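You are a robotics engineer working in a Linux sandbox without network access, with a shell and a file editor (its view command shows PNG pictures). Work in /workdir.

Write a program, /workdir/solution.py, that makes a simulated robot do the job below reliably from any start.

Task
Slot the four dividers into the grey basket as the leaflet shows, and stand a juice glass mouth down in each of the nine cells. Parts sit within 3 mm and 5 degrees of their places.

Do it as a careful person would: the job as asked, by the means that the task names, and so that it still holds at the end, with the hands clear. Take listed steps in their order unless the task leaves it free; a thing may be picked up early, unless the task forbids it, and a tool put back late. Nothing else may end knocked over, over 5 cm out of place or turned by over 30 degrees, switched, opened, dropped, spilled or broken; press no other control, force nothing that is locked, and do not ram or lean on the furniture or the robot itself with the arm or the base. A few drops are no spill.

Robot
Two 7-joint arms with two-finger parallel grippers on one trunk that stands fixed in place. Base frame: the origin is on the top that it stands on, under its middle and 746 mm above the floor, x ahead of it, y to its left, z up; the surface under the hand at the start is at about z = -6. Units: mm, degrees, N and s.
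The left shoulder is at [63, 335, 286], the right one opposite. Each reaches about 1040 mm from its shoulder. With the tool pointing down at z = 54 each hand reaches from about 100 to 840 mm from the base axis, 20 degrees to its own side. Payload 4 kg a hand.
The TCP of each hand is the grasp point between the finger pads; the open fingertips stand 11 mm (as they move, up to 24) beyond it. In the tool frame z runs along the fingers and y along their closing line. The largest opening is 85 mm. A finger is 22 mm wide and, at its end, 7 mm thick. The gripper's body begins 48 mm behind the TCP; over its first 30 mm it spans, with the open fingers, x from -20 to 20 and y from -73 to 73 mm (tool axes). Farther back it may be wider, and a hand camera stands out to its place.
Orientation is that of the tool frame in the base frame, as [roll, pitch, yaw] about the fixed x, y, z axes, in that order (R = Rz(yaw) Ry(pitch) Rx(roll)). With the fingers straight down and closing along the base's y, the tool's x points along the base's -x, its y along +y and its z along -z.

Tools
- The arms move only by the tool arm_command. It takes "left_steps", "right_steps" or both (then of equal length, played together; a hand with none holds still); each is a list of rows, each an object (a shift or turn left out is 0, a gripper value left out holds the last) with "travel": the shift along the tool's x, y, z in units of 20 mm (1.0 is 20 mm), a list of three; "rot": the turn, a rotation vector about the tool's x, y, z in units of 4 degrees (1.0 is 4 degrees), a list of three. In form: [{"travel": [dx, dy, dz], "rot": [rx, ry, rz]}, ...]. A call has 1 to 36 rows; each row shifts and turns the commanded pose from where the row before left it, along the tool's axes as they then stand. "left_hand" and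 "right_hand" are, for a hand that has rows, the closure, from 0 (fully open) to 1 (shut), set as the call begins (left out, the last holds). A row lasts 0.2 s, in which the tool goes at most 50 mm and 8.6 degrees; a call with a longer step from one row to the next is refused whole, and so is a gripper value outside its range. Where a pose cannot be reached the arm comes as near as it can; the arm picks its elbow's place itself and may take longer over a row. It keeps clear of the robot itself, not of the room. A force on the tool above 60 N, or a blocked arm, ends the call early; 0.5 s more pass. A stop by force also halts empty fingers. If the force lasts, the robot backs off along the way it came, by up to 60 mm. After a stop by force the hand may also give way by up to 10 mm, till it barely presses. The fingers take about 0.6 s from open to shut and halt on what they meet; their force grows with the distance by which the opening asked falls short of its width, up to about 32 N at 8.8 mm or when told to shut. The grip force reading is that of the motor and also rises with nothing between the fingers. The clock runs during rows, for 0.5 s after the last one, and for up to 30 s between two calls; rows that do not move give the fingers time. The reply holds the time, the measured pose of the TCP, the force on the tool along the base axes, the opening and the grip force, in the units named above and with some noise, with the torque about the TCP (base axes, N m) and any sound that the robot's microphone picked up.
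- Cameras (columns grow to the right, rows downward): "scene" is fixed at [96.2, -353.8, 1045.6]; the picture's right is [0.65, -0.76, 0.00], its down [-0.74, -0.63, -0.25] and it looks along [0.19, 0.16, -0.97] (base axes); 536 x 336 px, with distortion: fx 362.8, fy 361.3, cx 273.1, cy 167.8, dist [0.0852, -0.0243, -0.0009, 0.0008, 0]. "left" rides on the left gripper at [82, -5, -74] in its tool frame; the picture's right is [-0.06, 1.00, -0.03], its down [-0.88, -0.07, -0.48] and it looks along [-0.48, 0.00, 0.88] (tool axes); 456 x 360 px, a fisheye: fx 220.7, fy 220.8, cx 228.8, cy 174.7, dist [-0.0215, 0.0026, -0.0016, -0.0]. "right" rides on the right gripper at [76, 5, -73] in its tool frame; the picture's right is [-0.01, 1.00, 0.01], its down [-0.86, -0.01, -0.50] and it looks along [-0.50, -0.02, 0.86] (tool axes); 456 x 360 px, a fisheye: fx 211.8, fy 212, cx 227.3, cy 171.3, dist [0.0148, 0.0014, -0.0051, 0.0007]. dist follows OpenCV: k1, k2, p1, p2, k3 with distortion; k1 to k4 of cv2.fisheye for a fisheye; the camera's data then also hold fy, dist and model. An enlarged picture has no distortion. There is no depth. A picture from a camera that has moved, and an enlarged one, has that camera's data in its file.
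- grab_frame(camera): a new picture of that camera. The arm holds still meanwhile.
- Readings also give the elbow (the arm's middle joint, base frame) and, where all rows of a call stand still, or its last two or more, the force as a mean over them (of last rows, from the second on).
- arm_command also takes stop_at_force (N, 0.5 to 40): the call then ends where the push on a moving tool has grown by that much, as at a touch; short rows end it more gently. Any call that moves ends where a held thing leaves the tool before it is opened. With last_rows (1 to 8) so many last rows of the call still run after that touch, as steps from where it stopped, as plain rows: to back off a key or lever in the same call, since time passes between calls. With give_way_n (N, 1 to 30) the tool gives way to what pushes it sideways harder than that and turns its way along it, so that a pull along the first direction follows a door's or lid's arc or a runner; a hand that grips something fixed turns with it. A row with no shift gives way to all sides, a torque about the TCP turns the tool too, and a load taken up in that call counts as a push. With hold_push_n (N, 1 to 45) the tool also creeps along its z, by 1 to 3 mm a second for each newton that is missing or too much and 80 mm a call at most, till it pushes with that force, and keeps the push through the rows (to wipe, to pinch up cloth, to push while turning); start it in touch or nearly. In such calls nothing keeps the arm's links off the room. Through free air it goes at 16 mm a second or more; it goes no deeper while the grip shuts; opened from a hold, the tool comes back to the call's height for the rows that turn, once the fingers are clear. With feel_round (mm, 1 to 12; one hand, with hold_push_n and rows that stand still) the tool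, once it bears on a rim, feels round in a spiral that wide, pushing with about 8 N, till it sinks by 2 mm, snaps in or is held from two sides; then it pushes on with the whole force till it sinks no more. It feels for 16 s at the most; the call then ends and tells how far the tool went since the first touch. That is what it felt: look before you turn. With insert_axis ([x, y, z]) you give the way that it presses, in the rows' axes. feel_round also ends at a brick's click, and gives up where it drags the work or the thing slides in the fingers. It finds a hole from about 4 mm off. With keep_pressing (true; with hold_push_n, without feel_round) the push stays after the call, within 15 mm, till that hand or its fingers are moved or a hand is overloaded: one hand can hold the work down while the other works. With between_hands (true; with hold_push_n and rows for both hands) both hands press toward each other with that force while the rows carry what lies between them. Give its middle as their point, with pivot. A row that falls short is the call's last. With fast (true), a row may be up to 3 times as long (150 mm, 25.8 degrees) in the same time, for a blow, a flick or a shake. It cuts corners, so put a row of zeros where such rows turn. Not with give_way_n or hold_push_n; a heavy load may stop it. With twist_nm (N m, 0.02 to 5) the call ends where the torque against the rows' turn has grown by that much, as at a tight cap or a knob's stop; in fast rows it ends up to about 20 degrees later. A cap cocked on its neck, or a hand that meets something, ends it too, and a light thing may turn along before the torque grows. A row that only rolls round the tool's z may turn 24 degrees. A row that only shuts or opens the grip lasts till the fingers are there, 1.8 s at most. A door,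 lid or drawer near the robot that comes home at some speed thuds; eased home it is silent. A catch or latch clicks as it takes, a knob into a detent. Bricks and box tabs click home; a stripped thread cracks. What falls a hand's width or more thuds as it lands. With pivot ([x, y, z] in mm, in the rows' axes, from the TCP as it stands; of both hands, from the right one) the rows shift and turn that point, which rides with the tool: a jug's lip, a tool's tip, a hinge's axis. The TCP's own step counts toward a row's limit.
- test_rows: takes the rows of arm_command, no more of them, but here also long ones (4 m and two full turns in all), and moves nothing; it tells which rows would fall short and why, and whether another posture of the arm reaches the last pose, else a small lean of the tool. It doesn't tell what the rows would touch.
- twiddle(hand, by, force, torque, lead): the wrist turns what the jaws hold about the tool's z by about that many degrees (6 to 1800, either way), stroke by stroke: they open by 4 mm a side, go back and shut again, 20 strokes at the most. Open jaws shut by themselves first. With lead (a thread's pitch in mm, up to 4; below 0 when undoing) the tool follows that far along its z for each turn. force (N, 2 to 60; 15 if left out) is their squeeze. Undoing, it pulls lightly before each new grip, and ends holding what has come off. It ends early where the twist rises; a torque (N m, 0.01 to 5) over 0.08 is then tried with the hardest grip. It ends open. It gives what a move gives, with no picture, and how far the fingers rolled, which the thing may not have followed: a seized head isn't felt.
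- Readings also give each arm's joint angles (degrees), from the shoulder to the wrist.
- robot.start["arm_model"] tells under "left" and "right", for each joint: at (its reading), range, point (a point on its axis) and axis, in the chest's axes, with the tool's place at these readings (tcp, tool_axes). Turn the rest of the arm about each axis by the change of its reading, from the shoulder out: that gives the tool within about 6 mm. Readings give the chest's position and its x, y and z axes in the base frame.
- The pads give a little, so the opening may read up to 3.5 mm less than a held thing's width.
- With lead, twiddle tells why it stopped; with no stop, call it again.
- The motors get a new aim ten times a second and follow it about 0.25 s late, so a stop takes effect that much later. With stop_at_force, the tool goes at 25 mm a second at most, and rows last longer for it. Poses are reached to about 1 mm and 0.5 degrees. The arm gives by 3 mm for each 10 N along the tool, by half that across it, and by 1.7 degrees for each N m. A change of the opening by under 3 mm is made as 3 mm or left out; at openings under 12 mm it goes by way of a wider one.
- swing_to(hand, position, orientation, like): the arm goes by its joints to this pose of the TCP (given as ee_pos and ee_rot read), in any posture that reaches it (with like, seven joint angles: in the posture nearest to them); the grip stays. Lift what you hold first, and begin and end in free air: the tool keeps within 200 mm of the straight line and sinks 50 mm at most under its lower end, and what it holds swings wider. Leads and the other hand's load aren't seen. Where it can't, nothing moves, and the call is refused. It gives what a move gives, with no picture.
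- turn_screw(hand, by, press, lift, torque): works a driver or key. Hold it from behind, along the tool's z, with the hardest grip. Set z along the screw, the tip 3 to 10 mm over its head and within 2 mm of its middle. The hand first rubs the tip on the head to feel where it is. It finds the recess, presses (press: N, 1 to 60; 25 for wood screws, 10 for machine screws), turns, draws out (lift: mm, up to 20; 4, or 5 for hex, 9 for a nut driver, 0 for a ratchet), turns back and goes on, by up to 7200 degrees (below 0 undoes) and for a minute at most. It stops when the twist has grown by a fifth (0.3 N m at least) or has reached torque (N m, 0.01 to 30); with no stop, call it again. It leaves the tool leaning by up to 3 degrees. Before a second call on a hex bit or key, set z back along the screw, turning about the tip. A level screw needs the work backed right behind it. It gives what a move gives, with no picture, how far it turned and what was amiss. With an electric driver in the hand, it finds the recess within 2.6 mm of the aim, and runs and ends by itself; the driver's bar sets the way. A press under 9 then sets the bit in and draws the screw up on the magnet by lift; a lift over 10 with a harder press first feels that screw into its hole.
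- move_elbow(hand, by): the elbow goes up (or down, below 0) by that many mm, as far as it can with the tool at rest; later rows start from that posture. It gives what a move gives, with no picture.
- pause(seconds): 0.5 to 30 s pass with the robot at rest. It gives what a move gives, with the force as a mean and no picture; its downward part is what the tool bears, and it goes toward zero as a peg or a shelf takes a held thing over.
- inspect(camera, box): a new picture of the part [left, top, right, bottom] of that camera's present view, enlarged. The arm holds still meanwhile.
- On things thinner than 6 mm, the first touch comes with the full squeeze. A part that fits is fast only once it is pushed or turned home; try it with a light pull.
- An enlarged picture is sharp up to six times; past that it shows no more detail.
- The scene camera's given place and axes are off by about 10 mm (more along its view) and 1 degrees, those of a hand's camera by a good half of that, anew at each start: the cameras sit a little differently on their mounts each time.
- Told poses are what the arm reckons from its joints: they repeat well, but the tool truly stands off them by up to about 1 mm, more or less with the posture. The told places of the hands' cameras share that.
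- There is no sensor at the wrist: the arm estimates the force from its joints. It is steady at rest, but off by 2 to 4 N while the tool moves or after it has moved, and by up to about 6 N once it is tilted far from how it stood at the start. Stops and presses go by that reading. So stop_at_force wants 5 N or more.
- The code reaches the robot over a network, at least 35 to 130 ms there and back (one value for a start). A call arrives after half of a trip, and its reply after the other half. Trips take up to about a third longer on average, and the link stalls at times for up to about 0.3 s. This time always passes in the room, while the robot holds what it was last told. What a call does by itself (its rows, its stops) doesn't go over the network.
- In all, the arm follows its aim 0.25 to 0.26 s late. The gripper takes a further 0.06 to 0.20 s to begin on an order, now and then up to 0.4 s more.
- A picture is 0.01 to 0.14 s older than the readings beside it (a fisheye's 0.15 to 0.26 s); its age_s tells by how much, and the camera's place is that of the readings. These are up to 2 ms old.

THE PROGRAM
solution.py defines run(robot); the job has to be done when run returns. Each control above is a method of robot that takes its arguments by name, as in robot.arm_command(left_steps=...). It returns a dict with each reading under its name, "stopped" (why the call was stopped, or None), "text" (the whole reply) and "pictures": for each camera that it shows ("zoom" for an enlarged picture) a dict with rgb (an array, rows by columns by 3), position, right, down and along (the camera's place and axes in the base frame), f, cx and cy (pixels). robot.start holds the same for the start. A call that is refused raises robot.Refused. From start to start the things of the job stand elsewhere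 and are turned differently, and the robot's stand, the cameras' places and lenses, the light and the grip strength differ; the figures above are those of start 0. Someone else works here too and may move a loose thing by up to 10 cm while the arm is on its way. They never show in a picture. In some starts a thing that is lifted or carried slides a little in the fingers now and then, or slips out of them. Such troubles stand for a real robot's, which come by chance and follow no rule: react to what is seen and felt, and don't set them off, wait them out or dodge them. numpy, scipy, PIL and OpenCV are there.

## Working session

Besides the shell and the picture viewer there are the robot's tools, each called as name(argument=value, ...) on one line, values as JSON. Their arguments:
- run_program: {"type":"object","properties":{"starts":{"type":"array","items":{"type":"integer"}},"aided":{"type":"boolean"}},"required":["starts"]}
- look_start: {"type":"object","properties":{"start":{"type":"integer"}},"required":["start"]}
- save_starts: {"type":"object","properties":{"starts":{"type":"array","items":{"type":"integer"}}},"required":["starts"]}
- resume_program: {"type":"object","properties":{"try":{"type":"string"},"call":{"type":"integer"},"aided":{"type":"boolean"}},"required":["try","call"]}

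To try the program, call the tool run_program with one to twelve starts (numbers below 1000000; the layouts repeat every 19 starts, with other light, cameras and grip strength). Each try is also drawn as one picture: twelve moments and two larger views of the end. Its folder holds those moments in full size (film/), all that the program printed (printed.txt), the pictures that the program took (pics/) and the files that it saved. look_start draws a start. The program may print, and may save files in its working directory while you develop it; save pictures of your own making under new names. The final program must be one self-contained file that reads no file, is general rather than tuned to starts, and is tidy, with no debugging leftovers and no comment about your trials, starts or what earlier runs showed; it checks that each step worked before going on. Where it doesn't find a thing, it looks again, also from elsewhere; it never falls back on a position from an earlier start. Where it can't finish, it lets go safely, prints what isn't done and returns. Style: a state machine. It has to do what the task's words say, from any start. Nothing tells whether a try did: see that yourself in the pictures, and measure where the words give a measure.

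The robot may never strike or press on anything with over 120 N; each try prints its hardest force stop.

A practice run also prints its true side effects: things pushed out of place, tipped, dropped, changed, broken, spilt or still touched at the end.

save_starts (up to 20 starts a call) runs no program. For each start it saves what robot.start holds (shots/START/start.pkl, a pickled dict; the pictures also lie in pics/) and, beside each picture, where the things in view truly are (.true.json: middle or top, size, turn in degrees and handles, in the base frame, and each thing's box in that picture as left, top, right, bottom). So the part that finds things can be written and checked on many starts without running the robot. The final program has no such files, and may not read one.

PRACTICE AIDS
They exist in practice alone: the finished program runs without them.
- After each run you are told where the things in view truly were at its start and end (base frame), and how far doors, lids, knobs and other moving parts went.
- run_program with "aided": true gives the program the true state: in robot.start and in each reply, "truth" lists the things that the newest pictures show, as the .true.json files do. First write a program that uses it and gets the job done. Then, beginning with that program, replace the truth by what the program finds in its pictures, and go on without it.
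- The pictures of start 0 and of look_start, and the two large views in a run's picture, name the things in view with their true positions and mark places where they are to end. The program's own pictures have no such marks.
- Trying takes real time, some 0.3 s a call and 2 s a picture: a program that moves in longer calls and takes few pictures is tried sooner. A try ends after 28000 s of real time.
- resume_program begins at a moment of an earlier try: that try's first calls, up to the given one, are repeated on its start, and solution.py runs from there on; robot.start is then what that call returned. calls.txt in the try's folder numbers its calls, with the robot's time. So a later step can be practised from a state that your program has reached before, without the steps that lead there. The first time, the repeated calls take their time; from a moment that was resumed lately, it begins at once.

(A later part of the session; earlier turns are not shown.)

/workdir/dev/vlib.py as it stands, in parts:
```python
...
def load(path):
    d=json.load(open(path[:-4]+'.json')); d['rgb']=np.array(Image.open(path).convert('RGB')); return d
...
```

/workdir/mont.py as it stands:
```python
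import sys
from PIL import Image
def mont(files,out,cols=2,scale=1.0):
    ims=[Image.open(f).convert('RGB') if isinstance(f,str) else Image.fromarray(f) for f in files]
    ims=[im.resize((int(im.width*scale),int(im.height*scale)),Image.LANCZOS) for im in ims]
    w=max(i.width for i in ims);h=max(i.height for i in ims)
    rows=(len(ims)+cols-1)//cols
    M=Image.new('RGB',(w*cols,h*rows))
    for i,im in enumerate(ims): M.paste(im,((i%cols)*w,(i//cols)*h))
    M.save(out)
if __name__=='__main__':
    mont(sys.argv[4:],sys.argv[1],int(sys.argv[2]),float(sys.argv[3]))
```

```bash
cd /workdir && cat parts/30_arm.py
```

```text
# ---------------------------------------------------------------- moving the arms

SIDE_ROOM = 545          # the arms keep within this of the middle of the work, sideways
LOW_ROOM = (335, 595)    # beyond this x they keep below this z, for the shelves
CLUTTER_TOP = 100        # nothing on the bench but the leaflet is higher
ARM_GAP = 30             # between the two arms
POST_RADIUS = 55         # of the mast and the shoulders' columns
SWIVELS = np.arange(-105, 106, 15)
HAND_BALLS = np.array([  # x, y, z, radius in the tool frame
    [0, 0, -255, 48], [0, 0, -205, 48], [0, 0, -155, 48], [0, 0, -105, 44], [50, 0, -160, 40],
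    [0, 45, -60, 27], [0, -45, -60, 27], [80, 0, -80, 30], [0, 0, 5, 20]], float)
CAMERA_PLACE = np.array([80.0, 0.0, -74.0])
NO_LOAD = np.zeros((0, 4))


def fingertip(opening):
    """How far the fingertips stand beyond the TCP."""
    return 24 - 13 * (max(opening, 0) / 85) ** 2.3


class Room:
    """The space that the arms allow themselves at a bench between walls and under shelves."""

    def __init__(self):
        self.middle = None

    def clearance(self, centres, radii):
        x, y, z = np.moveaxis(centres, -1, 0)
        left, right, leaflet = 415, -415, 480
        if self.middle is not None:
            left, right = max(left, self.middle[1] + SIDE_ROOM), min(right, self.middle[1] - SIDE_ROOM)
            leaflet = max(leaflet, self.middle[0] + 140)
        before, below = LOW_ROOM[0] - 0.12 * abs(y) - x, LOW_ROOM[1] - z
        shelf = np.where((before > 0) & (below > 0), np.hypot(before, below), np.maximum(before, below))
        stand = np.maximum(0.81 * (leaflet - x) + 0.59 * z, z - 275)
        if self.middle is not None:
            stand = np.maximum(stand, abs(y - self.middle[1]) - 300)
        stand = np.where(z < CLUTTER_TOP, np.inf, stand)
        return (np.minimum.reduce([left - y, y - right, shelf, stand, 770 - x, x + 260]) - radii).min(-1)


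class Arm:
    """One arm: its readings, the pose that it was told to take, and safe ways of moving it."""

    def __init__(self, robot, side, room):
        self.robot, self.side, self.room = robot, side, room
        self.outward = 1 if side == "left" else -1
        self.kinematics = Kinematics(robot.start, side)
        self.other = None
        self.load = NO_LOAD
        self.parked = False
        self.refused = []
        self.sore_spots = np.zeros((0, 3))
        self.read(robot.start)
        self.aim = self.pose

    def read(self, reply):
        def own(name):
            return np.array(reply[f"{self.side}_{name}"], float)

        self.pose = Pose(own("ee_pos"), Rotation.from_euler("xyz", own("ee_rot"), degrees=True).as_matrix())
        self.joints, self.force = own("joint angles"), own("ft_force")
        self.width = float(own("grip_width"))
        self.report = reply["text"]

    # Judging postures.

    def balls(self, joints, load=NO_LOAD):
        """Balls that cover the arm in each posture: centres, radii, and the TCP."""
        places, _, tcp, tool_axes = self.kinematics.forward(joints)
        shoulder, elbow, wrist = places[:, 1], places[:, 3], places[:, 5]
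        links = [shoulder + (elbow - shoulder) * t for t in (0.4, 0.6, 0.8, 1.0)]
        links += [elbow + (wrist - elbow) * t for t in (0.25, 0.5, 0.75, 1.0)]
        hand = np.vstack([HAND_BALLS, load])
        centres = np.concatenate([np.stack(links, 1), tcp[:, None] + hand[:, :3] @ tool_axes.transpose(0, 2, 1)], 1)
        return centres, np.array([52, 52, 56, 72, 52, 46, 46, 56, *hand[:, 3]]), tcp

    def clearances(self, joints, load=NO_LOAD):
        """Per posture: the gaps to the room and to the robot's stand, the lowest point, and the TCP."""
        centres, radii, tcp = self.balls(joints, load)
        room = self.room.clearance(centres, radii)
        for spot in self.sore_spots:
            room = np.minimum(room, (length(centres - spot) - radii).min(1))
        gaps = [length(centres[..., :2]) - POST_RADIUS]
        for arm in (self, self.other):
            offset = centres - arm.kinematics.shoulder
            gaps.append(np.hypot(length(offset[..., :2]), np.maximum(offset[..., 2], 0)) - POST_RADIUS)
        return room, (np.minimum.reduce(gaps) - radii).min(1), (centres[..., 2] - radii).min(1), tcp

    def elbow_room(self, joints, other_joints, load=NO_LOAD):
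        """Per posture: the gap to the other arm in any of its postures."""
        centres, radii, _ = self.balls(joints, load)
        others, other_radii, _ = self.other.balls(np.atleast_2d(other_joints), self.other.load)
        return np.min([(length(centres[:, :, None] - other) - other_radii).min(2) - radii for other in others], (0, 2))

    def strain(self, joints):
        """How awkward each posture is; infinite where it is not allowed."""
        room, itself, _, _ = self.clearances(joints)
        slack = self.kinematics.slack(joints)
        cost = (np.maximum(40 - room, 0) + np.maximum(25 - itself, 0) + 1.5 * np.maximum(18 - slack, 0).sum(1)
                + np.maximum(25 - abs(joints[:, 5]), 0) + np.maximum(45 - joints[:, 3], 0))
        return np.where((room > 0) & (itself > 0) & (slack.min(1) > 3), cost, np.inf)

    def options(self, poses, height=None):
        """Postures from which each pose is reached by sinking straight down from `height`.

        Gives the strains [pose, choice] and the postures [pose, choice, joint] at that height.
        """
        swivels, flips = (a.ravel() for a in np.broadcast_arrays(SWIVELS, [[[False], [True]]] * len(poses)))
        p = np.repeat([pose.p for pose in poses], 2 * len(SWIVELS), 0)
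        R = np.repeat([pose.R for pose in poses], 2 * len(SWIVELS), 0)
        rise = 0 * p if height is None else (height - p[:, 2:]) * UP
        top, reached = self.kinematics.postures(p + rise, R, swivels, flips)
        costs = np.where(reached, self.strain(top), np.inf)
        kept = np.isfinite(costs)
        lower = top[kept]
        for share in () if height is None else (0.5, 0.0):
            lower, reached = self.kinematics.solve(lower, (p + share * rise)[kept], R[kept])
            costs[kept] = np.maximum(costs[kept], np.where(reached, self.strain(lower), np.inf))
        return (costs + 0.05 * abs(swivels)).reshape(len(poses), -1), top.reshape(len(poses), -1, 7)

    @staticmethod
    def effort(a, b):
        return 0.1 * abs(a - b).max(-1) + 0.02 * abs(a - b).sum(-1)

    # Long moves, by the joints.

    def free_ways(self, starts, ends):
        """Which straight ways in joint space are no tighter than their ends, or else free."""
        starts, ends = np.broadcast_arrays(np.atleast_2d(starts), np.atleast_2d(ends))
        share = np.linspace(0, 1, 21)[None, :, None]
        joints = starts[:, None] * (1 - share) + ends[:, None] * share
        joints = joints.reshape(-1, 7)
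        measures = self.elbow_room(joints, self.other.joints, self.load), *self.clearances(joints, self.load)
        *gaps, tcp = (a.reshape(len(starts), 21, *a.shape[1:]) for a in measures)
        free = np.ones(len(starts), bool)
        for gap, wanted in zip(gaps, (ARM_GAP, 10, 20, CLUTTER_TOP + 10)):
            free &= gap.min(1) >= np.minimum(wanted, gap[:, [0, -1]].min(1) - 2)
        for posture in self.refused:
            free &= abs(joints - posture)[:, :6].max(1).reshape(-1, 21)[:, 1:].min(1) > 8
        chord = unit(tcp[:, -1:] - tcp[:, :1])
        bow = length(np.cross(tcp - tcp[:, :1], chord)).max(1)
        return free & (bow < 170) & (tcp[..., 2].min(1) > tcp[:, [0, -1], 2].min(1) - 40)

    def stopovers(self):
        """Easy postures all over the bench, high enough to carry things."""
        poses = [pointing_down([x, self.outward * y, z], yaw, lean)
                 for x, z in ((200, 290), (280, 215), (420, 205)) for y in (-240, -100, 40, 180, 320, 420, 520)
                 for yaw in range(0, 360, 45) for lean in (0, 25)]
        costs, postures = self.options(poses)
        return postures[costs < 35]

    def route(self, goal):
        """The postures to pass on the way to `goal`, or None: a best-first search over the stopovers."""
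        if self.free_ways(self.joints, goal)[0]:
            return []
        stops = self.stopovers()
        home, ahead = self.free_ways(stops, goal), self.effort(stops, goal)
        unseen = np.arange(len(stops))
        frontier = [(0.0, 0.0, [])]
        for _ in range(200 if home.any() else 0):
            if not frontier or not len(unseen):
                break
            _, spent, path = heapq.heappop(frontier)
            here = stops[path[-1]] if path else self.joints
            steps = self.effort(stops, here) + 2
            near = unseen[np.argsort(steps[unseen] + 0.5 * ahead[unseen])[:80 if path else 500]]
            near = near[self.free_ways(here, stops[near])]
            if home[near].any():
                return self.shortened([*stops[path], stops[min(near[home[near]], key=(steps + ahead).item)]], goal)
            unseen = np.setdiff1d(unseen, near)
            for k in near:
                heapq.heappush(frontier, (0.3 * (spent + steps[k]) + ahead[k], spent + steps[k], [*path, k]))
        return None

    def shortened(self, stops, goal):
        kept, left = [self.joints], [*stops, goal]
        while left:
            farthest = np.flatnonzero(self.free_ways(kept[-1], np.array(left)))[-1]
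            kept, left = [*kept, left[farthest]], left[farthest + 1:]
        return kept[1:-1]

    def swing(self, joints, pose=None, halvings=2):
        """Go straight to a posture, in shorter parts if need be; False if the robot refuses."""
        if pose is None:
            _, _, tcp, tool_axes = self.kinematics.forward(joints[None])
            pose = Pose(tcp[0], tool_axes[0])
        before = self.joints
        try:
            reply = self.robot.swing_to(hand=self.side, position=pose.p.tolist(), like=joints.tolist(),
                                        orientation=Rotation.from_matrix(pose.R).as_euler("xyz", degrees=True).tolist())
        except self.robot.Refused:
            if halvings:
                return self.swing((before + joints) / 2, None, halvings - 1) and self.swing(joints, pose, halvings - 1)
            self.refused.append(joints)
            return False
        self.read(reply)
        self.aim = pose
        if reply["stopped"]:
            self.aim = self.pose
            self.note_bump(reply["stopped"], joints - before)
            raise Trouble(reply["stopped"])
        return True

    def follow_route(self, joints, pose=None):
        self.refused = []
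        for _ in range(4):
            stops = self.route(joints)
            if stops is None:
                break
            if all(self.swing(stop) for stop in stops) and self.swing(joints, pose):
                return True
        return False

    def note_bump(self, why, way):
        """Remember where a link met the room, so that later postures keep off that spot."""
        if "something outside" in why:
            centres, radii, _ = self.balls(np.array([self.joints, self.joints + way / max(abs(way).max(), 1)]))
            balls = [3] if "upper arm" in why else [5, 7]
            spots = centres[0, balls] + unit(centres[1, balls] - centres[0, balls]) * radii[balls, None]
            self.sore_spots = np.vstack([self.sore_spots, spots])

    def travel(self, joints, pose):
        """Go to a pose in a given posture; False if there is no way."""
        lowered, _ = self.kinematics.solve(joints[None], pose.p[None] - 140 * UP, pose.R[None])
        self.other.park(joints, *lowered)
        if self.elbow_room(np.array([joints, *lowered]), self.other.joints).min() < ARM_GAP:
            return False
        self.parked = False
        return self.follow_route(joints, pose)

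    def reach(self, poses, height=None, extra=0.0):
        """Go to the easiest of the poses, or to `height` over it, and give its index."""
        costs, postures = self.options(poses, height)
        costs = costs + np.reshape(extra, (-1, 1)) + self.effort(postures, self.joints)
        for _ in range(8):
            which = np.unravel_index(costs.argmin(), costs.shape)
            if np.isinf(costs[which]):
                break
            pose = poses[which[0]]
            if self.travel(postures[which], pose if height is None else pose.raised(height - pose.p[2])):
                return which[0]
            costs[abs(postures - postures[which]).max(-1) < 25] = np.inf
        raise Trouble(f"the {self.side} arm finds no safe way to {np.round(poses[0].p)}")

    # Short moves, along straight lines.

    def rows(self, poses, step):
        rows, here = [], self.aim
        for pose in poses:
            spin = Rotation.from_matrix(here.R.T @ pose.R).as_rotvec(degrees=True)
            count = int(max(1, np.ceil(length(pose.p - here.p) / step), np.ceil(length(spin) / 6)))
            for k in range(count):
                axes = here.R @ Rotation.from_rotvec(spin * k / count, degrees=True).as_matrix()
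                rows.append({"travel": ((pose.p - here.p) @ axes / count / 20).tolist(),
                             "rot": (spin / count / 4).tolist()})
            here = pose
        return rows

    def can_glide(self, *poses):
        return "fall short" not in self.robot.test_rows(**{f"{self.side}_steps": self.rows(poses, 40)})["text"]

    def glide(self, *poses, step=25, rest=0, touch=None, opening=None):
        """Move through the poses. With `touch` (N) the move may end at a contact, and then gives True."""
        rows = self.rows(poses, step) + [{}] * rest
        settings = {} if touch is None else {"stop_at_force": touch}
        if opening is not None:
            settings[f"{self.side}_hand"] = float(np.clip(1 - opening / 85, 0, 1))
        origin, before = self.aim, self.joints
        for first in range(0, len(rows), 36):
            reply = self.robot.arm_command(**{f"{self.side}_steps": rows[first:first + 36]}, **settings)
            self.read(reply)
            if reply["stopped"] and "as much as was asked" in reply["stopped"]:
                way = unit(poses[-1].p - origin.p)
                self.aim = Pose(origin.p + way * ((self.pose.p - origin.p) @ way), poses[-1].R)
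                return True
            if reply["stopped"] or "out of reach" in reply["text"]:
                self.aim = self.pose
                self.note_bump(reply["stopped"] or "", self.joints - before)
                raise Trouble(reply["stopped"] or "a pose is out of reach")
        self.aim = poses[-1]
        return False

    def grip(self, opening):
        self.glide(self.aim, rest=1, opening=opening)

    def rise(self, lowest=CLUTTER_TOP + 25, step=25):
        """Lift the hand straight up till it and its load clear the things on the bench."""
        missing = lowest - self.clearances(self.joints[None], self.load)[2][0]
        if missing > 3:
            self.glide(self.aim.raised(missing), step=step)

    def park(self, *other_goals):
        """Get out of the way of the other arm as it stands and in its goal postures, on the arm's own side."""
        busy = [self.other.joints, *other_goals]
        if self.parked and self.elbow_room(self.joints[None], busy)[0] > 2 * ARM_GAP:
            return
        self.rise()
        postures = self.stopovers()
        places, _, tcp, _ = self.kinematics.forward(postures)
        aside = self.outward * np.array([tcp[:, 1], places[:, 5, 1]])
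        wanted = 330 + max(0, 0 if self.room.middle is None else self.outward * self.room.middle[1])
        costs = (self.strain(postures) + self.effort(postures, self.joints) + 0.15 * tcp[:, 0]
                 + 0.4 * np.maximum(wanted - aside, 0).sum(0) + 2 * np.maximum(100 - self.elbow_room(postures, busy), 0))
        self.parked = any(self.follow_route(goal) for goal in postures[np.argsort(costs)[:24:3]])
```

```bash
cd /workdir && cat parts/40_see.py parts/45_find.py
```

```text
# ---------------------------------------------------------------- pictures

FIELD_OF_VIEW = 60       # half angle within which a fisheye's picture is usable
PROFILE_STEP = 0.25      # px between the samples across an outline


class Camera:
    """A hand camera, with what was learnt of its seat on the hand and of its colour casts."""

    def __init__(self, arm):
        self.arm = arm
        self.seat = np.zeros(6)
        self.casts = {}

    def look(self):
        self.arm.glide(self.arm.aim)
        return View(self, self.arm.robot.grab_frame(camera=self.arm.side)["pictures"][self.arm.side])

    def enlarge(self, view, places):
        """An enlarged view of these places, as a list that is empty if the present view doesn't show them."""
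        pixels = np.clip(view.project(places), 0, view.open.shape[::-1])
        if np.ptp(pixels, axis=0).min() < 20:
            return []
        box = [int(edge) for edge in (*pixels.min(0), *pixels.max(0))]
        return [View(self, self.arm.robot.inspect(camera=self.arm.side, box=box)["pictures"]["zoom"])]


class View:
    """One picture of a hand camera."""

    def __init__(self, camera, picture):
        axes = np.transpose([picture["right"], picture["down"], picture["along"]])
        self.camera, self.tool = camera, camera.arm.pose
        self.told = Pose(np.array(picture["position"], float), Rotation.from_matrix(axes).as_matrix())
        self.focal = np.array([picture["f"], picture.get("fy", picture["f"])])
        self.centre = np.array([picture["cx"], picture["cy"]])
        self.fisheye = picture.get("model") == "fisheye"
        self.lens = [*picture["dist"][3::-1], 1.0] if self.fisheye else None
        colours = cv2.GaussianBlur(np.float32(picture["rgb"]), (0, 0), 0.6) + 12
        self.open = self.unhidden(camera.arm, colours.shape[1::-1])
        self.shade = colours.mean(2)
        self.warmth = np.log(colours) @ np.float32([2 / 3, 1 / 3, -1])
        self.warmth -= camera.casts.setdefault(self.fisheye, np.median(self.warmth[self.open]))

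    @property
    def pose(self):
        return self.told.nudged(self.camera.seat)

    def project(self, points, pose=None):
        local = (pose or self.pose).inverse() @ points
        angle = np.minimum(np.arctan2(length(local[..., :2]), local[..., 2]), 1.3)
        radius = angle * np.polyval(self.lens, angle ** 2) if self.fisheye else np.tan(angle)
        return self.centre + self.focal * unit(local[..., :2]) * radius[..., None]

    def unhidden(self, arm, size):
        """The pixels that show neither this hand nor the other arm."""
        flat = (np.indices(size).T - self.centre) / self.focal
        radius = length(flat)[..., None]
        angle = radius / np.polyval(self.lens, np.minimum(radius, 1.2) ** 2) if self.fisheye else np.arctan(radius)
        rays = np.concatenate([unit(flat) * np.sin(angle), np.cos(angle)], 2)
        hidden = np.degrees(angle[..., 0]) > FIELD_OF_VIEW
        eye = self.tool.inverse() @ self.pose
        tool_rays = rays @ eye.R.T
        for x in (-13, -4, 5, 15):
            _, y, z = np.moveaxis(eye.p + tool_rays * (x - eye.p[0]) / np.minimum(tool_rays[..., :1], -1e-3), 2, 0)
            beside, behind = abs(y) - arm.width / 2, fingertip(arm.width) + 3 - z
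            hidden |= (behind > 0) & (beside > -4) & (beside < 13 + 2.2 * np.maximum(behind - 20, 0)) | (behind > 50)
        centres, radii, _ = arm.other.balls(arm.other.joints[None])
        for centre, radius in zip(self.pose.inverse() @ centres[0], radii + 10):
            hidden |= rays @ centre > np.sqrt(max(centre @ centre - radius ** 2, 0))
        return ~hidden

    def sample(self, layer, pixels):
        """A layer's values at the pixels; zero outside the picture."""
        return ndimage.map_coordinates(np.float32(layer), [pixels[..., 1], pixels[..., 0]], order=1)

    def contrast(self, pixels):
        """The slope of the brightness along profiles, as a share of the brightness about there."""
        profiles = self.sample(self.shade, pixels)
        return slope(profiles) / (ndimage.maximum_filter1d(profiles, int(12 / PROFILE_STEP)) + 10)

    def shows(self, pixels):
        return self.sample(self.open, pixels) > 0.99


# ---------------------------------------------------------------- the kit

def saturate(strength, half):
    strength = np.maximum(strength, 0)
    return strength / (strength + half)


def slope(profiles):
    return np.gradient(ndimage.gaussian_filter1d(profiles, 0.5 / PROFILE_STEP), PROFILE_STEP, axis=1)


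class Basket:
    """The frame of each kind of thing lies in the middle of its top, with z up. `scale` is the kit's size."""
    name = "basket"
    faint = 0.02

    def __init__(self, scale):
        self.half, self.height, self.wall = 100 * scale, 54 * scale, 4 * scale

    def outline(self, eye):
        """Points of the outline as seen from `eye`, the directions along it, and those out of the thing."""
        outward = np.repeat([heading(yaw) for yaw in (0, 90, 180, 270)], 30, 0)
        along = np.cross(UP, outward)
        points = self.half * (outward + along * np.tile(np.linspace(-0.92, 0.92, 30), 4)[:, None])
        sharp = abs(((eye - points) * outward).sum(1) - 15) > 20
        return points[sharp], along[sharp], outward[sharp]

    def edges(self, view, pixels):
        """How strong an edge of this kind is at each sample of profiles that run outward."""
        return abs(view.contrast(pixels))

    def likeness(self, view, pixels, px_per_mm):
        """The rim shows as two edges, a wall's thickness apart, with none beyond them."""
        inward = unit(pixels[:, :1] - pixels[:, -1:]) * (self.wall * px_per_mm)[:, None, None]
        inner, outer, beyond = (view.contrast(pixels + k * inward) for k in (1, 0, -1))
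        return (saturate(inner, 0.03) + saturate(np.maximum(outer, -outer / 3), 0.03) - saturate(abs(beyond), 0.03)) / 2

    def gap(self, points):
        """How far points in the thing's frame are beside or above it."""
        return np.maximum(abs(points[..., :2]).max(-1) - self.half, points[..., 2])


class Divider:
    faint = 0.08

    def __init__(self, name, scale, warmths):
        self.name, self.warmths = name, warmths
        self.half, self.width, self.height = 94 * scale, 3 * scale, 48 * scale

    def colour(self, warmth):
        return np.clip((warmth - self.warmths[0]) / (self.warmths[1] - self.warmths[0]), 0, 1)

    def outline(self, eye):
        halves, axes, pieces = np.array([self.half, self.width / 2, self.height / 2]), np.eye(3), []
        for along, count in enumerate((24, 3, 5)):
            across = np.delete(axes, along, 0)
            for signs in itertools.product((-1, 1), repeat=2):
                faces = across * np.array(signs)[:, None]
                middle = faces.sum(0) * halves - UP * halves
                if np.prod(faces @ (eye - middle)) < 0:
                    spread = np.linspace(-1, 1, count + 2)[1:-1, None] * axes[along] * halves
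                    pieces.append(np.broadcast_arrays(middle + spread, axes[along], faces.sum(0)))
        return np.concatenate(pieces, 1)

    def edges(self, view, pixels):
        return -slope(self.colour(view.sample(view.warmth, pixels)))

    def likeness(self, view, pixels, px_per_mm):
        return saturate(self.edges(view, pixels), 0.1)

    def gap(self, points):
        return np.maximum((abs(points[..., :2]) - [self.half, self.width / 2]).max(-1), points[..., 2])


class Glass:
    name = "juice glass"
    faint = 0.02

    def __init__(self, scale):
        self.top, self.half, self.height = 21.5 * scale, 26 * scale, 80 * scale
        self.taper = (self.half - self.top) / self.height
        self.width = 2 * self.top + 2

    def outline(self, eye):
        toward = np.arctan2(eye[1], eye[0])
        facing = np.arccos(np.clip((self.top - self.taper * eye[2]) / max(length(eye[:2]), 1e-6), -1, 1))
        around = np.linspace(-np.pi, np.pi, 40, endpoint=False) + np.pi / 40
        depths = np.where(abs(around) < facing, self.height, 0)
        flank = np.linspace(0, self.height, int(min(30 * length(eye[:2]) / length(eye), 14) * np.sin(facing)) + 2)[1:-1]
        around = toward + np.concatenate([around, np.repeat([-facing, facing], len(flank))])
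        depths = np.concatenate([depths, flank, flank])[:, None]
        outward = np.column_stack([np.cos(around), np.sin(around), 0 * around])
        along = np.vstack([np.cross(UP, outward[:40]), UP - self.taper * outward[40:]])
        ends = np.select([depths == 0, depths == self.height], [1, -1]) * UP
        return outward * (self.top + self.taper * depths) - UP * depths, along, outward + ends

    def edges(self, view, pixels):
        return np.hypot(view.contrast(pixels), 1.5 * slope(view.sample(view.warmth, pixels)))

    def likeness(self, view, pixels, px_per_mm):
        return saturate(self.edges(view, pixels) ** 2, 0.035 ** 2)

    def gap(self, points):
        return np.maximum(length(points[..., :2]) - self.top + self.taper * points[..., 2], points[..., 2])


# ---------------------------------------------------------------- matching outlines

class Trace:
    """The part of a thing's outline that one view shows, with profiles across it."""

    def __init__(self, kind, pose, view):
        self.kind, self.view, eye = kind, view, view.pose
        points, along, outward = kind.outline(pose.inverse() @ eye.p)
        pixels, ahead, beyond = view.project(pose @ np.array([points, points + along, points + outward]), eye)
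        normals = unit(ahead - pixels) @ [[0, -1], [1, 0]]
        growth = ((beyond - pixels) * normals).sum(1)
        shown = view.shows(pixels)
        self.share = shown.mean()
        self.points, self.pixels, self.px_per_mm = points[shown], pixels[shown], abs(growth[shown])
        self.normals = (normals * np.sign(growth)[:, None])[shown]

    def profiles(self, reach):
        offsets = np.arange(-reach, reach + PROFILE_STEP / 2, PROFILE_STEP)
        return self.pixels[:, None] + self.normals[:, None] * offsets[:, None]

    def offsets(self, places, eye=None):
        """How far outward, in px, the outline's points show when they are at these places."""
        return ((self.view.project(places, eye) - self.pixels) * self.normals).sum(-1)

    def nearest_edges(self, reach):
        """Per point, the offset of the strongest edge within reach; NaN where there is none."""
        strength = self.kind.edges(self.view, self.profiles(reach + 1))[:, 4:-4]
        best = np.clip(strength.argmax(1), 1, strength.shape[1] - 2)
        before, peak, after = (strength[np.arange(len(best)), best + k] for k in (-1, 0, 1))
        fine = best + (after - before) / np.maximum(4 * peak - 2 * before - 2 * after, 1e-9)
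        return np.where((peak > self.kind.faint) & (peak >= np.maximum(before, after)), fine * PROFILE_STEP - reach, np.nan)


@dataclass(frozen=True)
class Thing:
    """A thing as it was seen: how well its outline fits (0 to 1), and how many outlines' worth was in view."""
    kind: object
    pose: Pose
    fit: float = 0.0
    shown: float = 0.0

    def gap(self, points):
        return self.kind.gap(self.pose.inverse() @ points)


def scan(kind, pose, views, span):
    """The best of a grid of poses within `span` (shifts and turns in the thing's frame) of `pose`."""
    traces = [trace for trace in (Trace(kind, pose, view) for view in views) if len(trace.points)]
    if not traces:
        return Thing(kind, pose)
    moves = np.diag(span)[np.flatnonzero(span)]
    moved = [pose.nudged(move / 10) for move in moves]
    effects = 10 * np.hstack([trace.offsets(np.array([m @ trace.points for m in moved])) for trace in traces])
    reach = np.ceil(abs(effects).sum(0).max()) + 2
    likeness = np.vstack([kind.likeness(trace.view, trace.profiles(reach), trace.px_per_mm) for trace in traces])
    counts = np.ceil(abs(effects).max(1) / 0.8)
    counts = np.ceil(counts * min(1, (4e4 / np.prod(2 * counts + 1)) ** (1 / len(moves))))
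    grid = np.stack(np.meshgrid(*(np.arange(-n, n + 1) / n for n in counts)), -1).reshape(-1, len(moves))
    columns = np.rint((grid @ effects + reach) / PROFILE_STEP).astype(int)
    scores = likeness[np.arange(len(likeness)), columns].mean(1) - 0.005 * (grid ** 2).sum(1)
    return Thing(kind, pose.nudged(grid[scores.argmax()] @ moves), scores.max(), sum(trace.share for trace in traces))


def match(kind, pose, views, span):
    """Fit a thing's outline to the views, within about `span` of `pose`."""
    span = np.array(span, float)
    moves = np.diag(span)[np.flatnonzero(span)]
    pose = scan(kind, scan(kind, pose, views, span).pose, views, span / 4).pose
    traces = [trace for trace in (Trace(kind, pose, view) for view in views) if len(trace.points)]
    if not traces:
        return Thing(kind, pose)
    edges = np.concatenate([trace.nearest_edges(2) for trace in traces])
    eyes = [trace.view.pose for trace in traces]

    def misses(x):
        moved = pose.nudged(x @ moves)
        offsets = np.concatenate([trace.offsets(moved @ trace.points, eye) for trace, eye in zip(traces, eyes)])
        return np.concatenate([x, (offsets - edges)[np.isfinite(edges)]])

    best = least_squares(misses, np.zeros(len(moves)), loss="cauchy", f_scale=0.5, xtol=1e-3, ftol=1e-4)
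    fit = (abs(best.fun[len(moves):]) < 1).sum() / len(edges)
    return Thing(kind, pose.nudged(best.x @ moves), fit, sum(trace.share for trace in traces))


def calibrate(camera, views, guess):
    """Find the camera's seat from its views of the basket; gives the basket and the kit's scale."""
    nominal = Basket(1.0)
    seen = [match(nominal, match(nominal, guess, [view], [20, 20, 32, 0, 0, 5]).pose, [view], [2, 2, 4, 2, 2, 1])
            for view in views]
    traces = [Trace(nominal, thing.pose, view) for thing, view in zip(seen, views)]
    x = np.concatenate([camera.seat, guess.p, [guess.yaw, nominal.half]])
    for tolerance in (4.0, 1.0, 0.5):
        edges = np.concatenate([trace.nearest_edges(2) for trace in traces])

        def misses(x):
            offsets = np.concatenate([trace.offsets(level(x[6:9], x[9]) @ (trace.points * x[10] / trace.kind.half),
                                                    trace.view.told.nudged(x[:6])) for trace in traces])
            return np.concatenate([x[:6] / [30, 30, 30, 3, 3, 3], (offsets - edges)[np.isfinite(edges)]])

        best = least_squares(misses, x, loss="soft_l1", f_scale=tolerance, x_scale="jac")
        x, scale = best.x, best.x[10] / nominal.half
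        camera.seat = x[:6]
        basket = Thing(Basket(scale), level(x[6:9], x[9]), (abs(best.fun[6:]) < 1.2).sum() / len(edges), len(views))
        traces = [Trace(basket.kind, match(basket.kind, basket.pose, [view], [3, 3, 4, 0, 0, 1]).pose, view)
                  for view in views]
    return basket, scale


# ---------------------------------------------------------------- searching the bench

def bench_grid(step, z):
    x, y = np.meshgrid(np.arange(90, 660, step), np.arange(-700, 700, step), indexing="ij")
    return np.stack([x, y, np.full(x.shape, z)], -1)


def footprints(kind, chart, grid, yaws, border):
    """Poses, best first, at which the chart is high within a thing's footprint and low in a border round it."""
    step = grid[1, 0, 0] - grid[0, 0, 0]
    count = int((1.42 * kind.half + border[1]) / step)
    patch = np.moveaxis(np.mgrid[-count:count + 1, -count:count + 1, -1:0], 0, -1)[:, :, 0] * step
    scores = []
    for yaw in yaws:
        gap = kind.gap(patch @ turn(UP, yaw))
        inside, around = gap < step / 2, (gap > border[0]) & (gap < border[1])
        scores.append(cv2.filter2D(np.float32(chart), -1, np.float32(inside / inside.sum() - around / around.sum())))
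    scores = np.array(scores)
    peaks = np.argwhere((scores > 0.15) & (scores == ndimage.maximum_filter(scores, 9, mode="wrap")))
    return [level(grid[i, j], yaws[k]) for k, i, j in peaks[np.argsort(-scores[tuple(peaks.T)])]]


def find_basket(view, kind, z, z_span):
    """The basket is a dark square with a rim."""
    grid = bench_grid(5, z)
    pixels = view.project(grid)
    darkness = -np.log(view.sample(view.shade, pixels) / np.median(view.shade[view.open]) + 0.3)
    found = [match(kind, pose, [view], [18, 18, z_span, 0, 0, 6])
             for pose in footprints(kind, np.where(view.shows(pixels), darkness, -0.1), grid, range(-45, 45, 3), (8, 30))[:3]]
    return max((thing for thing in found if thing.fit > 0.5 and thing.shown > 0.5),
               key=lambda thing: thing.fit * thing.shown, default=None)


def find_dividers(views, kind, z):
    """Upright dividers, with their tops at height z, show their colour all the way up in every view."""
    grid = bench_grid(2.5, z)
    colour, shown = np.zeros((2, *grid.shape[:2]))
    for view in views:
        layer = ndimage.maximum_filter(kind.colour(view.warmth), 2)
        for depth in (0.1, 0.35, 0.65, 0.85):
            pixels = view.project(grid - depth * kind.height * UP)
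            colour += view.sample(layer * view.open, pixels)
            shown += view.sample(view.open, pixels)
    found = []
    for pose in footprints(kind, (colour / np.maximum(shown, 4)) ** 3, grid, range(0, 180, 2), (6, 14))[:60]:
        if all(thing.gap(pose.p) > 12 for thing in found):
            found.append(match(kind, pose, views, [25, 5, 3, 0, 0, 3]))
    return [thing for thing in found if thing.fit > 0.6 and thing.shown > 1.2]


def find_glasses(views, kind, z):
    """Glasses, with their bases at height z, show the same outline in the views from near by."""
    candidates = []
    for place in bench_grid(24, z).reshape(-1, 3):
        near = [view for view in views if length((view.pose.p - place)[:2]) < 1.3 * (view.pose.p[2] - z)]
        if len(near) > 1:
            candidates.append((scan(kind, level(place), near, [13, 13, 0, 0, 0, 0]), near))
    found = []
    for thing, near in sorted(candidates, key=lambda candidate: -candidate[0].fit):
        if thing.fit > 0.3 and thing.shown > 1.2 and all(other.gap(thing.pose.p) > kind.half for other in found):
            found.append(replace(match(kind, thing.pose, near, [3, 3, 2, 0, 0, 0]), shown=thing.fit))
    return found
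```

```bash
cd /workdir && cat dev/aided2.py dev/dbg.py dev/off.py dev/t4.py
```

```text
def things(r,name): return [t for t in r['truth'] if t['name']==name]
def near(r,name,p): return min(things(r,name),key=lambda t:np.linalg.norm(np.array(t['centre'])-p[:3]),default=None)
def run(robot):
    room=Room();L,R=Arm(robot,'left',room),Arm(robot,'right',room);L.other=R;R.other=L;L.cal=R.cal=False
    def look(a,tag,box=None):
        robot.tag=tag
        return robot.inspect(camera=a.side,box=box) if box else robot.grab_frame(camera=a.side)
    def settle(a): a.glide(a.aim)
    T={}
    for t in robot.start['truth']: T[t['name'],tuple(t['centre'])]=t
    for a in sorted((L,R),key=lambda a:a.outward*a.pose.p[1]):
        a.reach([pointing_down([235,a.outward*110,z],180+a.outward*tw,0) for z in (300,) for tw in (0,15)])
        settle(a)
        for t in look(a,'survey')['truth']: T[t['name'],tuple(t['centre'])]=t
    robot.tag='survey scene';robot.grab_frame(camera='scene')
    S={'truth':list(T.values())}
    b=things(S,'glass basket')[0];sc=b['size'][0]/200;z0,top=b['foot_top_z']
    def frame(r):
        nonlocal b
        n=(things(r,'glass basket') or [b])[0]
        if np.abs(np.array(n['centre'])-b['centre']).max()>1: print('!! BASKET MOVED',b['centre'],n['centre'],b['yaw'],n['yaw'])
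        b=n;return level([*b['centre'][:2],top],wrap(b['yaw'],90))
    B=frame(S);room.middle=B.p
    def campose(c,yaw,lean):
        P=pointing_down(c,yaw,lean);return P.shifted(-P.R@CAMERA_PLACE)
    def calibrate(a,tag='cal'):
        if a.cal: return
        a.cal=True
        for tw,lean,h in [(0,0,230),(0,35,260),(90,35,260),(90,0,200),(180,0,210)]:
            try: a.reach([campose(B.p+[0,0,h]+heading(180+a.outward*(tw+d))*(35 if lean==0 else -50),180+a.outward*(tw+d),lean) for d in (0,15,-15)],extra=[0,10,10])
            except Trouble as e: print(e);continue
            settle(a);look(a,tag)
    def overview(a,name,names=(),P=None):
        if P is None: P=np.mean([t['centre'] for n in names for t in things(S,n)],0)
        for dx,dy in [(-30,50),(40,-50)]:
            c=[(tw,lean) for tw in range(-30,300,15) for lean in (10,20,30,40)]
            try: a.reach([campose(np.array([P[0]+dx,P[1]+dy,z0+310])-heading(180+a.outward*tw)*310*np.tan(np.radians(lean-20)),180+a.outward*tw,lean) for tw,lean in c],extra=[abs(l-20) for _,l in c])
            except Trouble as e: print(e);continue
            settle(a);look(a,'over '+name);look(a,'overzoom '+name,box=[108,30,348,270])
    def plan(cur,holds,picks,places,height):
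        out=[]
        for a in (cur,cur.other):
          for cost,hold in holds:
            c1,q1=a.options([p@hold for p in picks],height);c2,q2=a.options([p@hold for p in places],height)
            c1=c1+a.effort(q1,a.joints)*.3
            tot=c1[...,None]+c2.reshape(-1)+a.effort(q1[:,:,None],q2.reshape(-1,7))
            tot=tot.min(2)
            for i in range(len(picks)):
                for h in (0,1):
                    k=tot[i,15*h:15*h+15].argmin()+15*h;out.append((tot[i,k]+cost+(20 if a is not cur else 0),a,hold,picks[i],q1[i,k]))
          if min(o[0] for o in out)<35: break
        out.sort(key=lambda o:o[0])
        for cost,a,hold,pick,q in out[:8]:
            if np.isinf(cost): break
            g=pick@hold
            calibrate(a)
            if a.travel(q,g.raised(height-g.p[2])) and a.can_glide(g):
                note('plan',a.side,round(cost),g.p,round(g.yaw),'lean',round(np.degrees(np.arcsin(g.R[2,0]))),'off',hold.p);return a,hold,pick
            note('no travel')
        raise Trouble('no plan %s'%picks[0].p)
    def inhand(a,name,tag):
        r=look(a,tag);n=near(r,name,a.pose.p)
        if n: note('INHAND',tag,(n['centre']-a.pose.p)@turn(UP,a.pose.yaw),round(wrap(n['yaw']-a.pose.yaw,180)),n['tilt'],n['foot_top_z'])
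        return r
    def move(name,d,holds,yaws,place,tyaws,load,height,opening):
        nonlocal a
        kind=name.split()[1]
        for attempt in range(3):
            P=np.array([*d['centre'][:2],d['foot_top_z'][1]])
            a.rise()
            a,hold,pick=plan(a,holds,[level(P,d['yaw']+y) for y in yaws],[B@place@level([0,0,0],y) for y in tyaws],height)
            g=pick@hold
            a.glide(g.raised(60),rest=3,opening=opening)
            n=near(look(a,'hover '+kind),name,np.array(d['centre']))
            if n is None or np.abs(np.array(n['centre'])-d['centre']).max()<2: break
            print('!! MOVED',name,d['centre'],n['centre'],d['yaw'],n['yaw'],'call',robot.n);d=n
        a.glide(g.raised(30))
        if a.glide(g,step=5,touch=10): print('touch on descent')
        a.grip(0);before=things(inhand(a,name,'gripped '+kind),name)
        a.load=np.c_[hold.inverse()@load[:,:3],load[:,3]]
        try:
            a.glide(g.raised(25),step=8);a.glide(g.raised(height-g.p[2]))
            k=a.reach([B@place@level([0,0,0],y)@hold for y in tyaws],height)
            rel=place@level([0,0,0],tyaws[k])@hold
            a.glide((B@rel).raised(48*sc+24),rest=3)
            B2=frame(inhand(a,name,'held '+kind));t=B2@rel
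            if a.width<1: raise Trouble('empty')
            a.glide(t.raised(48*sc+20))
            a.glide(t.raised(-4),step=4,touch=8)
            for dy in (1.5,-1.5,3,-3):
                if a.pose.p[2]-t.p[2]<22: break
                print('HIGH',kind,round(a.pose.p[2]-t.p[2]),'call',robot.n,'F',a.force@t.R,'T',(np.array(robot.last[a.side+'_ft_torque'])@t.R*1000))
                a.glide(t.raised(48*sc+12).shifted(t.R[:,1]*dy));a.glide(t.raised(-4).shifted(t.R[:,1]*dy),step=4,touch=8)
            note('SEAT',round(a.pose.p[2]-t.p[2],1),'F',a.force@t.R,'T',np.array(robot.last[a.side+'_ft_torque'])@t.R*1000)
            a.grip(opening-2);a.load=NO_LOAD;a.glide(a.aim.raised(70),step=15,rest=3)
            r=look(a,'placed '+kind);n=near(r,name,(B2@place).p);n and note('PLACED',n['centre']-(B2@place).p,n['tilt'])
            if n is None: print('no truth')
            elif length((n['centre']-(B2@place).p)[:2])>2.5 or n['tilt'] not in (0,180): print('BAD',name,n['centre']-(B2@place).p,n['tilt'],'call',robot.n)
        except Trouble as e:
            print('!! TROUBLE',name,str(e)[:70],'call',robot.n,a.pose.p);a.load=NO_LOAD;a.grip(85);a.rise();settle(a);r=look(a,'lost '+kind)
            n=[t for t in things(r,name) if min(length(np.array(t['centre'])-o['centre']) for o in before)>3] or [near(r,name,np.array(d['centre']))]
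            print('   from',d['centre'],'to',[(t['centre'],t['tilt']) for t in n]);n=n[0];overview(a,'lost '+kind,P=np.array(n['centre']))
            if n['tilt']==d['tilt']: return move(name,n,holds,yaws,place,tyaws,load,height,opening)
        return frame(r)
    side=lambda n: L if np.mean([t['centre'][1] for t in things(S,n)])+B.p[1]>0 else R
    def hold(lean,off,depth,tip):
        P=pointing_down([-off+lean*depth/90,0,-depth+11*np.sin(np.radians(lean))],0,lean);return P.shifted(-tip*P.R[:,2])
    a=side('long divider');calibrate(a);overview(a,'divider',['long divider','cross divider'])
    holds=[(abs(lean-12)*.5+off*.4,hold(lean,off*sc,24,24)) for lean in (0,12,24,33,42) for off in (0,63)]
    load=np.array([[x*sc,0,-24*sc,26*sc] for x in (-75,-25,25,75)])
    for name,tw in (('long divider',90),('cross divider',0)):
        for d,k in zip(sorted(things(S,name),key=lambda t:-t['centre'][0]),(1,-1)):
            try: B=move(name,d,holds,(0,180),level(heading(tw-90)*k*31.7*sc,tw),(0,180),load,z0+195,22)
            except Trouble as e: print('!! FAILED',e)
    a.rise();a=side('juice glass');calibrate(a);overview(a,'glass',['juice glass'])
    G=sorted(things(S,'juice glass'),key=lambda t:-t['centre'][0])
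    holds=[(lean*.6,hold(lean,0,32*sc-5,21)) for lean in (0,12,24,34)]
    load=np.array([[0,0,-z*sc,27*sc] for z in (20,55)])
    for d,(i,j) in zip(G,[(i,j) for i in (1,0,-1) for j in (-a.outward,0,a.outward)]):
        try: B=move('juice glass',d,holds,range(0,360,20),level(np.array([63.6*i,63.6*j,32])*sc),(0,90,180,270),load,z0+215,44*sc+14)
        except Trouble as e: print('!! FAILED',e)
    a.rise();a.grip(85);a.cal=False;calibrate(a,'final')
    a.park()

np.set_printoptions(suppress=True,precision=1,linewidth=200)
import pickle
LOG=[]
class Spy:
    def __init__(s,robot): s.r=robot;s.start=robot.start;s.Refused=robot.Refused;s.last=robot.start;s.f=open('trace.txt','w');s.n=0;s.tag=''
    def __getattr__(s,name):
        def call(**kw):
            s.n+=1
            side=kw.get('hand') or kw.get('camera') or ('left' if 'left_steps' in kw else 'right')
            try: r=getattr(s.r,name)(**kw)
            except s.Refused as e:
                print(s.n,name,side,'REFUSED',e,np.array(kw.get('position',0)),np.array(kw.get('like',0)),file=s.f,flush=True);raise
            extra=[l[:170] for l in r['text'].split('\n') if not l.startswith(('left_','right_','time','chest','left joints','right joints','head pan','stops so far','taken','hardest'))]
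            if 'time' in r:
                s.last=r
                print(s.n,name,side,'t',r['time'],np.array(r[side+'_ee_pos']),np.array(r[side+'_ee_rot']),'F',np.array(r[side+'_ft_force']),'w',r[side+'_grip_width'],*(['dq',np.abs(np.array(r[side+'_joint angles'])-kw['like']).max().round(),np.array(r[side+'_joint angles']).round().astype(int),np.array(r[side+'_elbow']).round().astype(int)] if name=='swing_to' else []),*extra,file=s.f,flush=True)
            elif r['pictures']:
                LOG.append(dict(n=s.n,tag=s.tag,side=side,zoom=name=='inspect',read={k:v for k,v in s.last.items() if k.startswith(('left_','right_','time'))},pic=list(r['pictures'].values())[0],truth=r.get('truth')))
                print(s.n,name,side,'pic',len(LOG)-1,s.tag,file=s.f,flush=True)
            else: print(s.n,name,side,*extra,file=s.f,flush=True)
            return r
        return call
def note(*a): print('   #',*a,file=SPY.f,flush=True)
_run=run
def run(robot):
    global SPY
    SPY=Spy(robot)
    try: _run(SPY)
    finally: pickle.dump(dict(start=robot.start,log=LOG),open('log.pkl','wb'))
import os;os.environ['OMP_NUM_THREADS']=os.environ['OPENBLAS_NUM_THREADS']='1'
import sys,pickle,glob,time;sys.path+=['.','dev']
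from mont import mont
exec(compile(''.join(open(f).read() for f in sorted(glob.glob('parts/[1-4]*.py'))),'parts','exec'))
np.set_printoptions(suppress=True,precision=1,linewidth=200)
class Rb: pass
class Run:
    def __init__(s,d):
        s.d=d;D=pickle.load(open(d+'/log.pkl','rb'));s.L=D['log'];r=Rb();r.start=D['start'];room=Room()
        s.A={k:Arm(r,k,room) for k in('left','right')};s.A['left'].other=s.A['right'];s.A['right'].other=s.A['left'];s.C={k:Camera(a) for k,a in s.A.items()}
        for i in s.ix('survey'): s.view(i)
        s.name=d.split('/')[-1]
    def ix(s,tag,side=None): return [i for i,l in enumerate(s.L) if l['tag']==tag and side in(None,l['side']) and not l['zoom']]
    def view(s,i):
        l=s.L[i]
        for a in s.A.values(): a.read({**l['read'],'text':''})
        v=View(s.C[l['side']],l['pic']);v.rgb=l['pic']['rgb'];v.truth=l['truth'] or [];return v
    def cal(s,force=False):
        f=s.d+'/cal.pkl'
        if force or not os.path.exists(f):
            out={}
            for k,c in s.C.items():
                V=[s.view(i) for i in s.ix('cal',k)]
                if len(V)<3: continue
                b=true(V[0],'glass basket')[0];c.seat=np.zeros(6)
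                B,sc=calibrate(c,V,level([b.p[0]+4,b.p[1]-4,48],wrap(b.yaw,90)+1.5));out[k]=(c.seat,B.pose.p,B.pose.yaw,sc,B.fit,len(V))
            pickle.dump(out,open(f,'wb'))
        s.K=pickle.load(open(f,'rb'))
        for k,v in s.K.items(): s.C[k].seat=v[0]
        s.scale=np.mean([v[3] for v in s.K.values()]);s.B={k:level(v[1],v[2]) for k,v in s.K.items()}
        return s
def true(v,name): return [level([*t['centre'][:2],t['foot_top_z'][1]],t['yaw']) for t in v.truth if t['name']==name and t['tilt'] in(0,1,179,180)]
def runs(p='009*'): return (Run(d) for d in sorted(glob.glob('runs/'+p)))
def draw(v,things,z=2,mask=True,crop=None):
    im=v.rgb.copy()
    if mask: im[v.open^ndimage.binary_erosion(v.open)]=(0,160,0)
    im=cv2.resize(im,None,fx=z,fy=z,interpolation=cv2.INTER_CUBIC)
    for t in things:
        for p in Trace(t.kind,t.pose,v).pixels: cv2.circle(im,tuple(np.rint(((p+.5)*z-.5)*8).astype(int)),8,(255,0,0),-1,cv2.LINE_AA,3)
    if crop:
        c=np.rint(v.project(things[0].pose.p)*z).astype(int);im=np.pad(im,((crop,crop),(crop,crop),(0,0)))[c[1]:c[1]+2*crop,c[0]:c[0]+2*crop]
    return im
from off import *
for r in runs('00[89]*'):
    o=[]
    for i in r.ix('survey'):
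        v=r.view(i);b=true(v,'glass basket')[0];t=time.time();B=find_basket(v,Basket(1.),48,32)
        o+=[B and ((B.pose.p-b.p).round(),round(wrap(B.pose.yaw-b.yaw,90)),round(B.fit,2),round(B.shown,2))]
    print(r.name,*[' '.join(map(str,x or ['-'])) for x in o],sep=' | ')
    r.cal();V=[r.view(i) for i in r.ix('over divider')];k=V[0].camera.arm.side;s=r.scale;z=r.B[k].p[2]-54*s+4+48*s
    for n,w in (('long divider',(-.2,-.6)),('cross divider',(.6,1.2))):
        t=time.time();F=find_dividers(V,Divider(n,s,w),z);T=true(V[0],n);o=[]
        for f in F:
            b=min(T,key=lambda b:length(b.p-f.pose.p));o+=['%s %.1f f%.2f s%.1f'%(b.inverse()@f.pose.p,wrap(f.pose.yaw-b.yaw,180),f.fit,f.shown)]
        print('   ',n[0],*o,'w',np.array([v.sample(v.warmth,v.project(b@[[x,0,-12] for x in(-70,-50,50,70)])).mean() for v in V for b in T]),'%.1fs'%(time.time()-t))
```

```bash
cd /workdir && cat dev/pick.py mont.py && python3 dev/pick.py 4 1 '009_start2[0-3]' survey:0 survey:1 && python3 -c "
import pickle
D=pickle.load(open('runs/009_start20/log.pkl','rb'))
for i,l in enumerate(D['log'][:20]): print(i,l['tag'],l['side'],l['zoom'],l['pic']['rgb'].shape)
print(D['log'][0]['truth'][:3])
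"
```

```text
import sys,pickle,glob;sys.path+=['.','dev']
from mont import mont
# pick.py cols scale glob tag:index ...
out=[]
for d in sorted(glob.glob('runs/'+sys.argv[3])):
    L=pickle.load(open(d+'/log.pkl','rb'))['log']
    for a in sys.argv[4:]:
        t,i=a.split(':');out.append([l for l in L if l['tag']==t][int(i)]['pic']['rgb'])
mont(out,'v.png',int(sys.argv[1]),float(sys.argv[2]))
import sys
from PIL import Image
def mont(files,out,cols=2,scale=1.0):
    ims=[Image.open(f).convert('RGB') if isinstance(f,str) else Image.fromarray(f) for f in files]
    ims=[im.resize((int(im.width*scale),int(im.height*scale)),Image.LANCZOS) for im in ims]
    w=max(i.width for i in ims);h=max(i.height for i in ims)
    rows=(len(ims)+cols-1)//cols
    M=Image.new('RGB',(w*cols,h*rows))
    for i,im in enumerate(ims): M.paste(im,((i%cols)*w,(i//cols)*h))
    M.save(out)
if __name__=='__main__':
    mont(sys.argv[4:],sys.argv[1],int(sys.argv[2]),float(sys.argv[3]))
0 survey left False (360, 456, 3)
1 survey right False (360, 456, 3)
2 survey scene scene False (336, 536, 3)
3 cal left False (360, 456, 3)
4 cal left False (360, 456, 3)
5 cal left False (360, 456, 3)
6 cal left False (360, 456, 3)
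7 cal left False (360, 456, 3)
8 over divider left False (360, 456, 3)
9 overzoom divider left True (456, 456, 3)
10 over divider left False (360, 456, 3)
11 overzoom divider left True (456, 456, 3)
12 hover divider left False (360, 456, 3)
13 gripped divider left False (360, 456, 3)
14 held divider left False (360, 456, 3)
15 placed divider left False (360, 456, 3)
16 cal right False (360, 456, 3)
17 cal right False (360, 456, 3)
18 cal right False (360, 456, 3)
19 cal right False (360, 456, 3)
[{'name': 'glass basket', 'centre': [374.0, 24.0, 24.0], 'size': [201.0, 201.0, 54.0], 'yaw': -84.0, 'tilt': 0, 'foot_top_z': [-3.0, 51.0]}, {'name': 'long divider', 'centre': [228.0, 317.0, 25.0], 'size': [189.0, 3.0, 48.0], 'yaw': 81.0, 'tilt': 0, 'foot_top_z': [1.0, 49.0]}, {'name': 'long divider', 'centre': [316.0, 317.0, 25.0], 'size': [189.0, 3.0, 48.0], 'yaw': 103.0, 'tilt': 0, 'foot_top_z': [1.0, 49.0]}]
```

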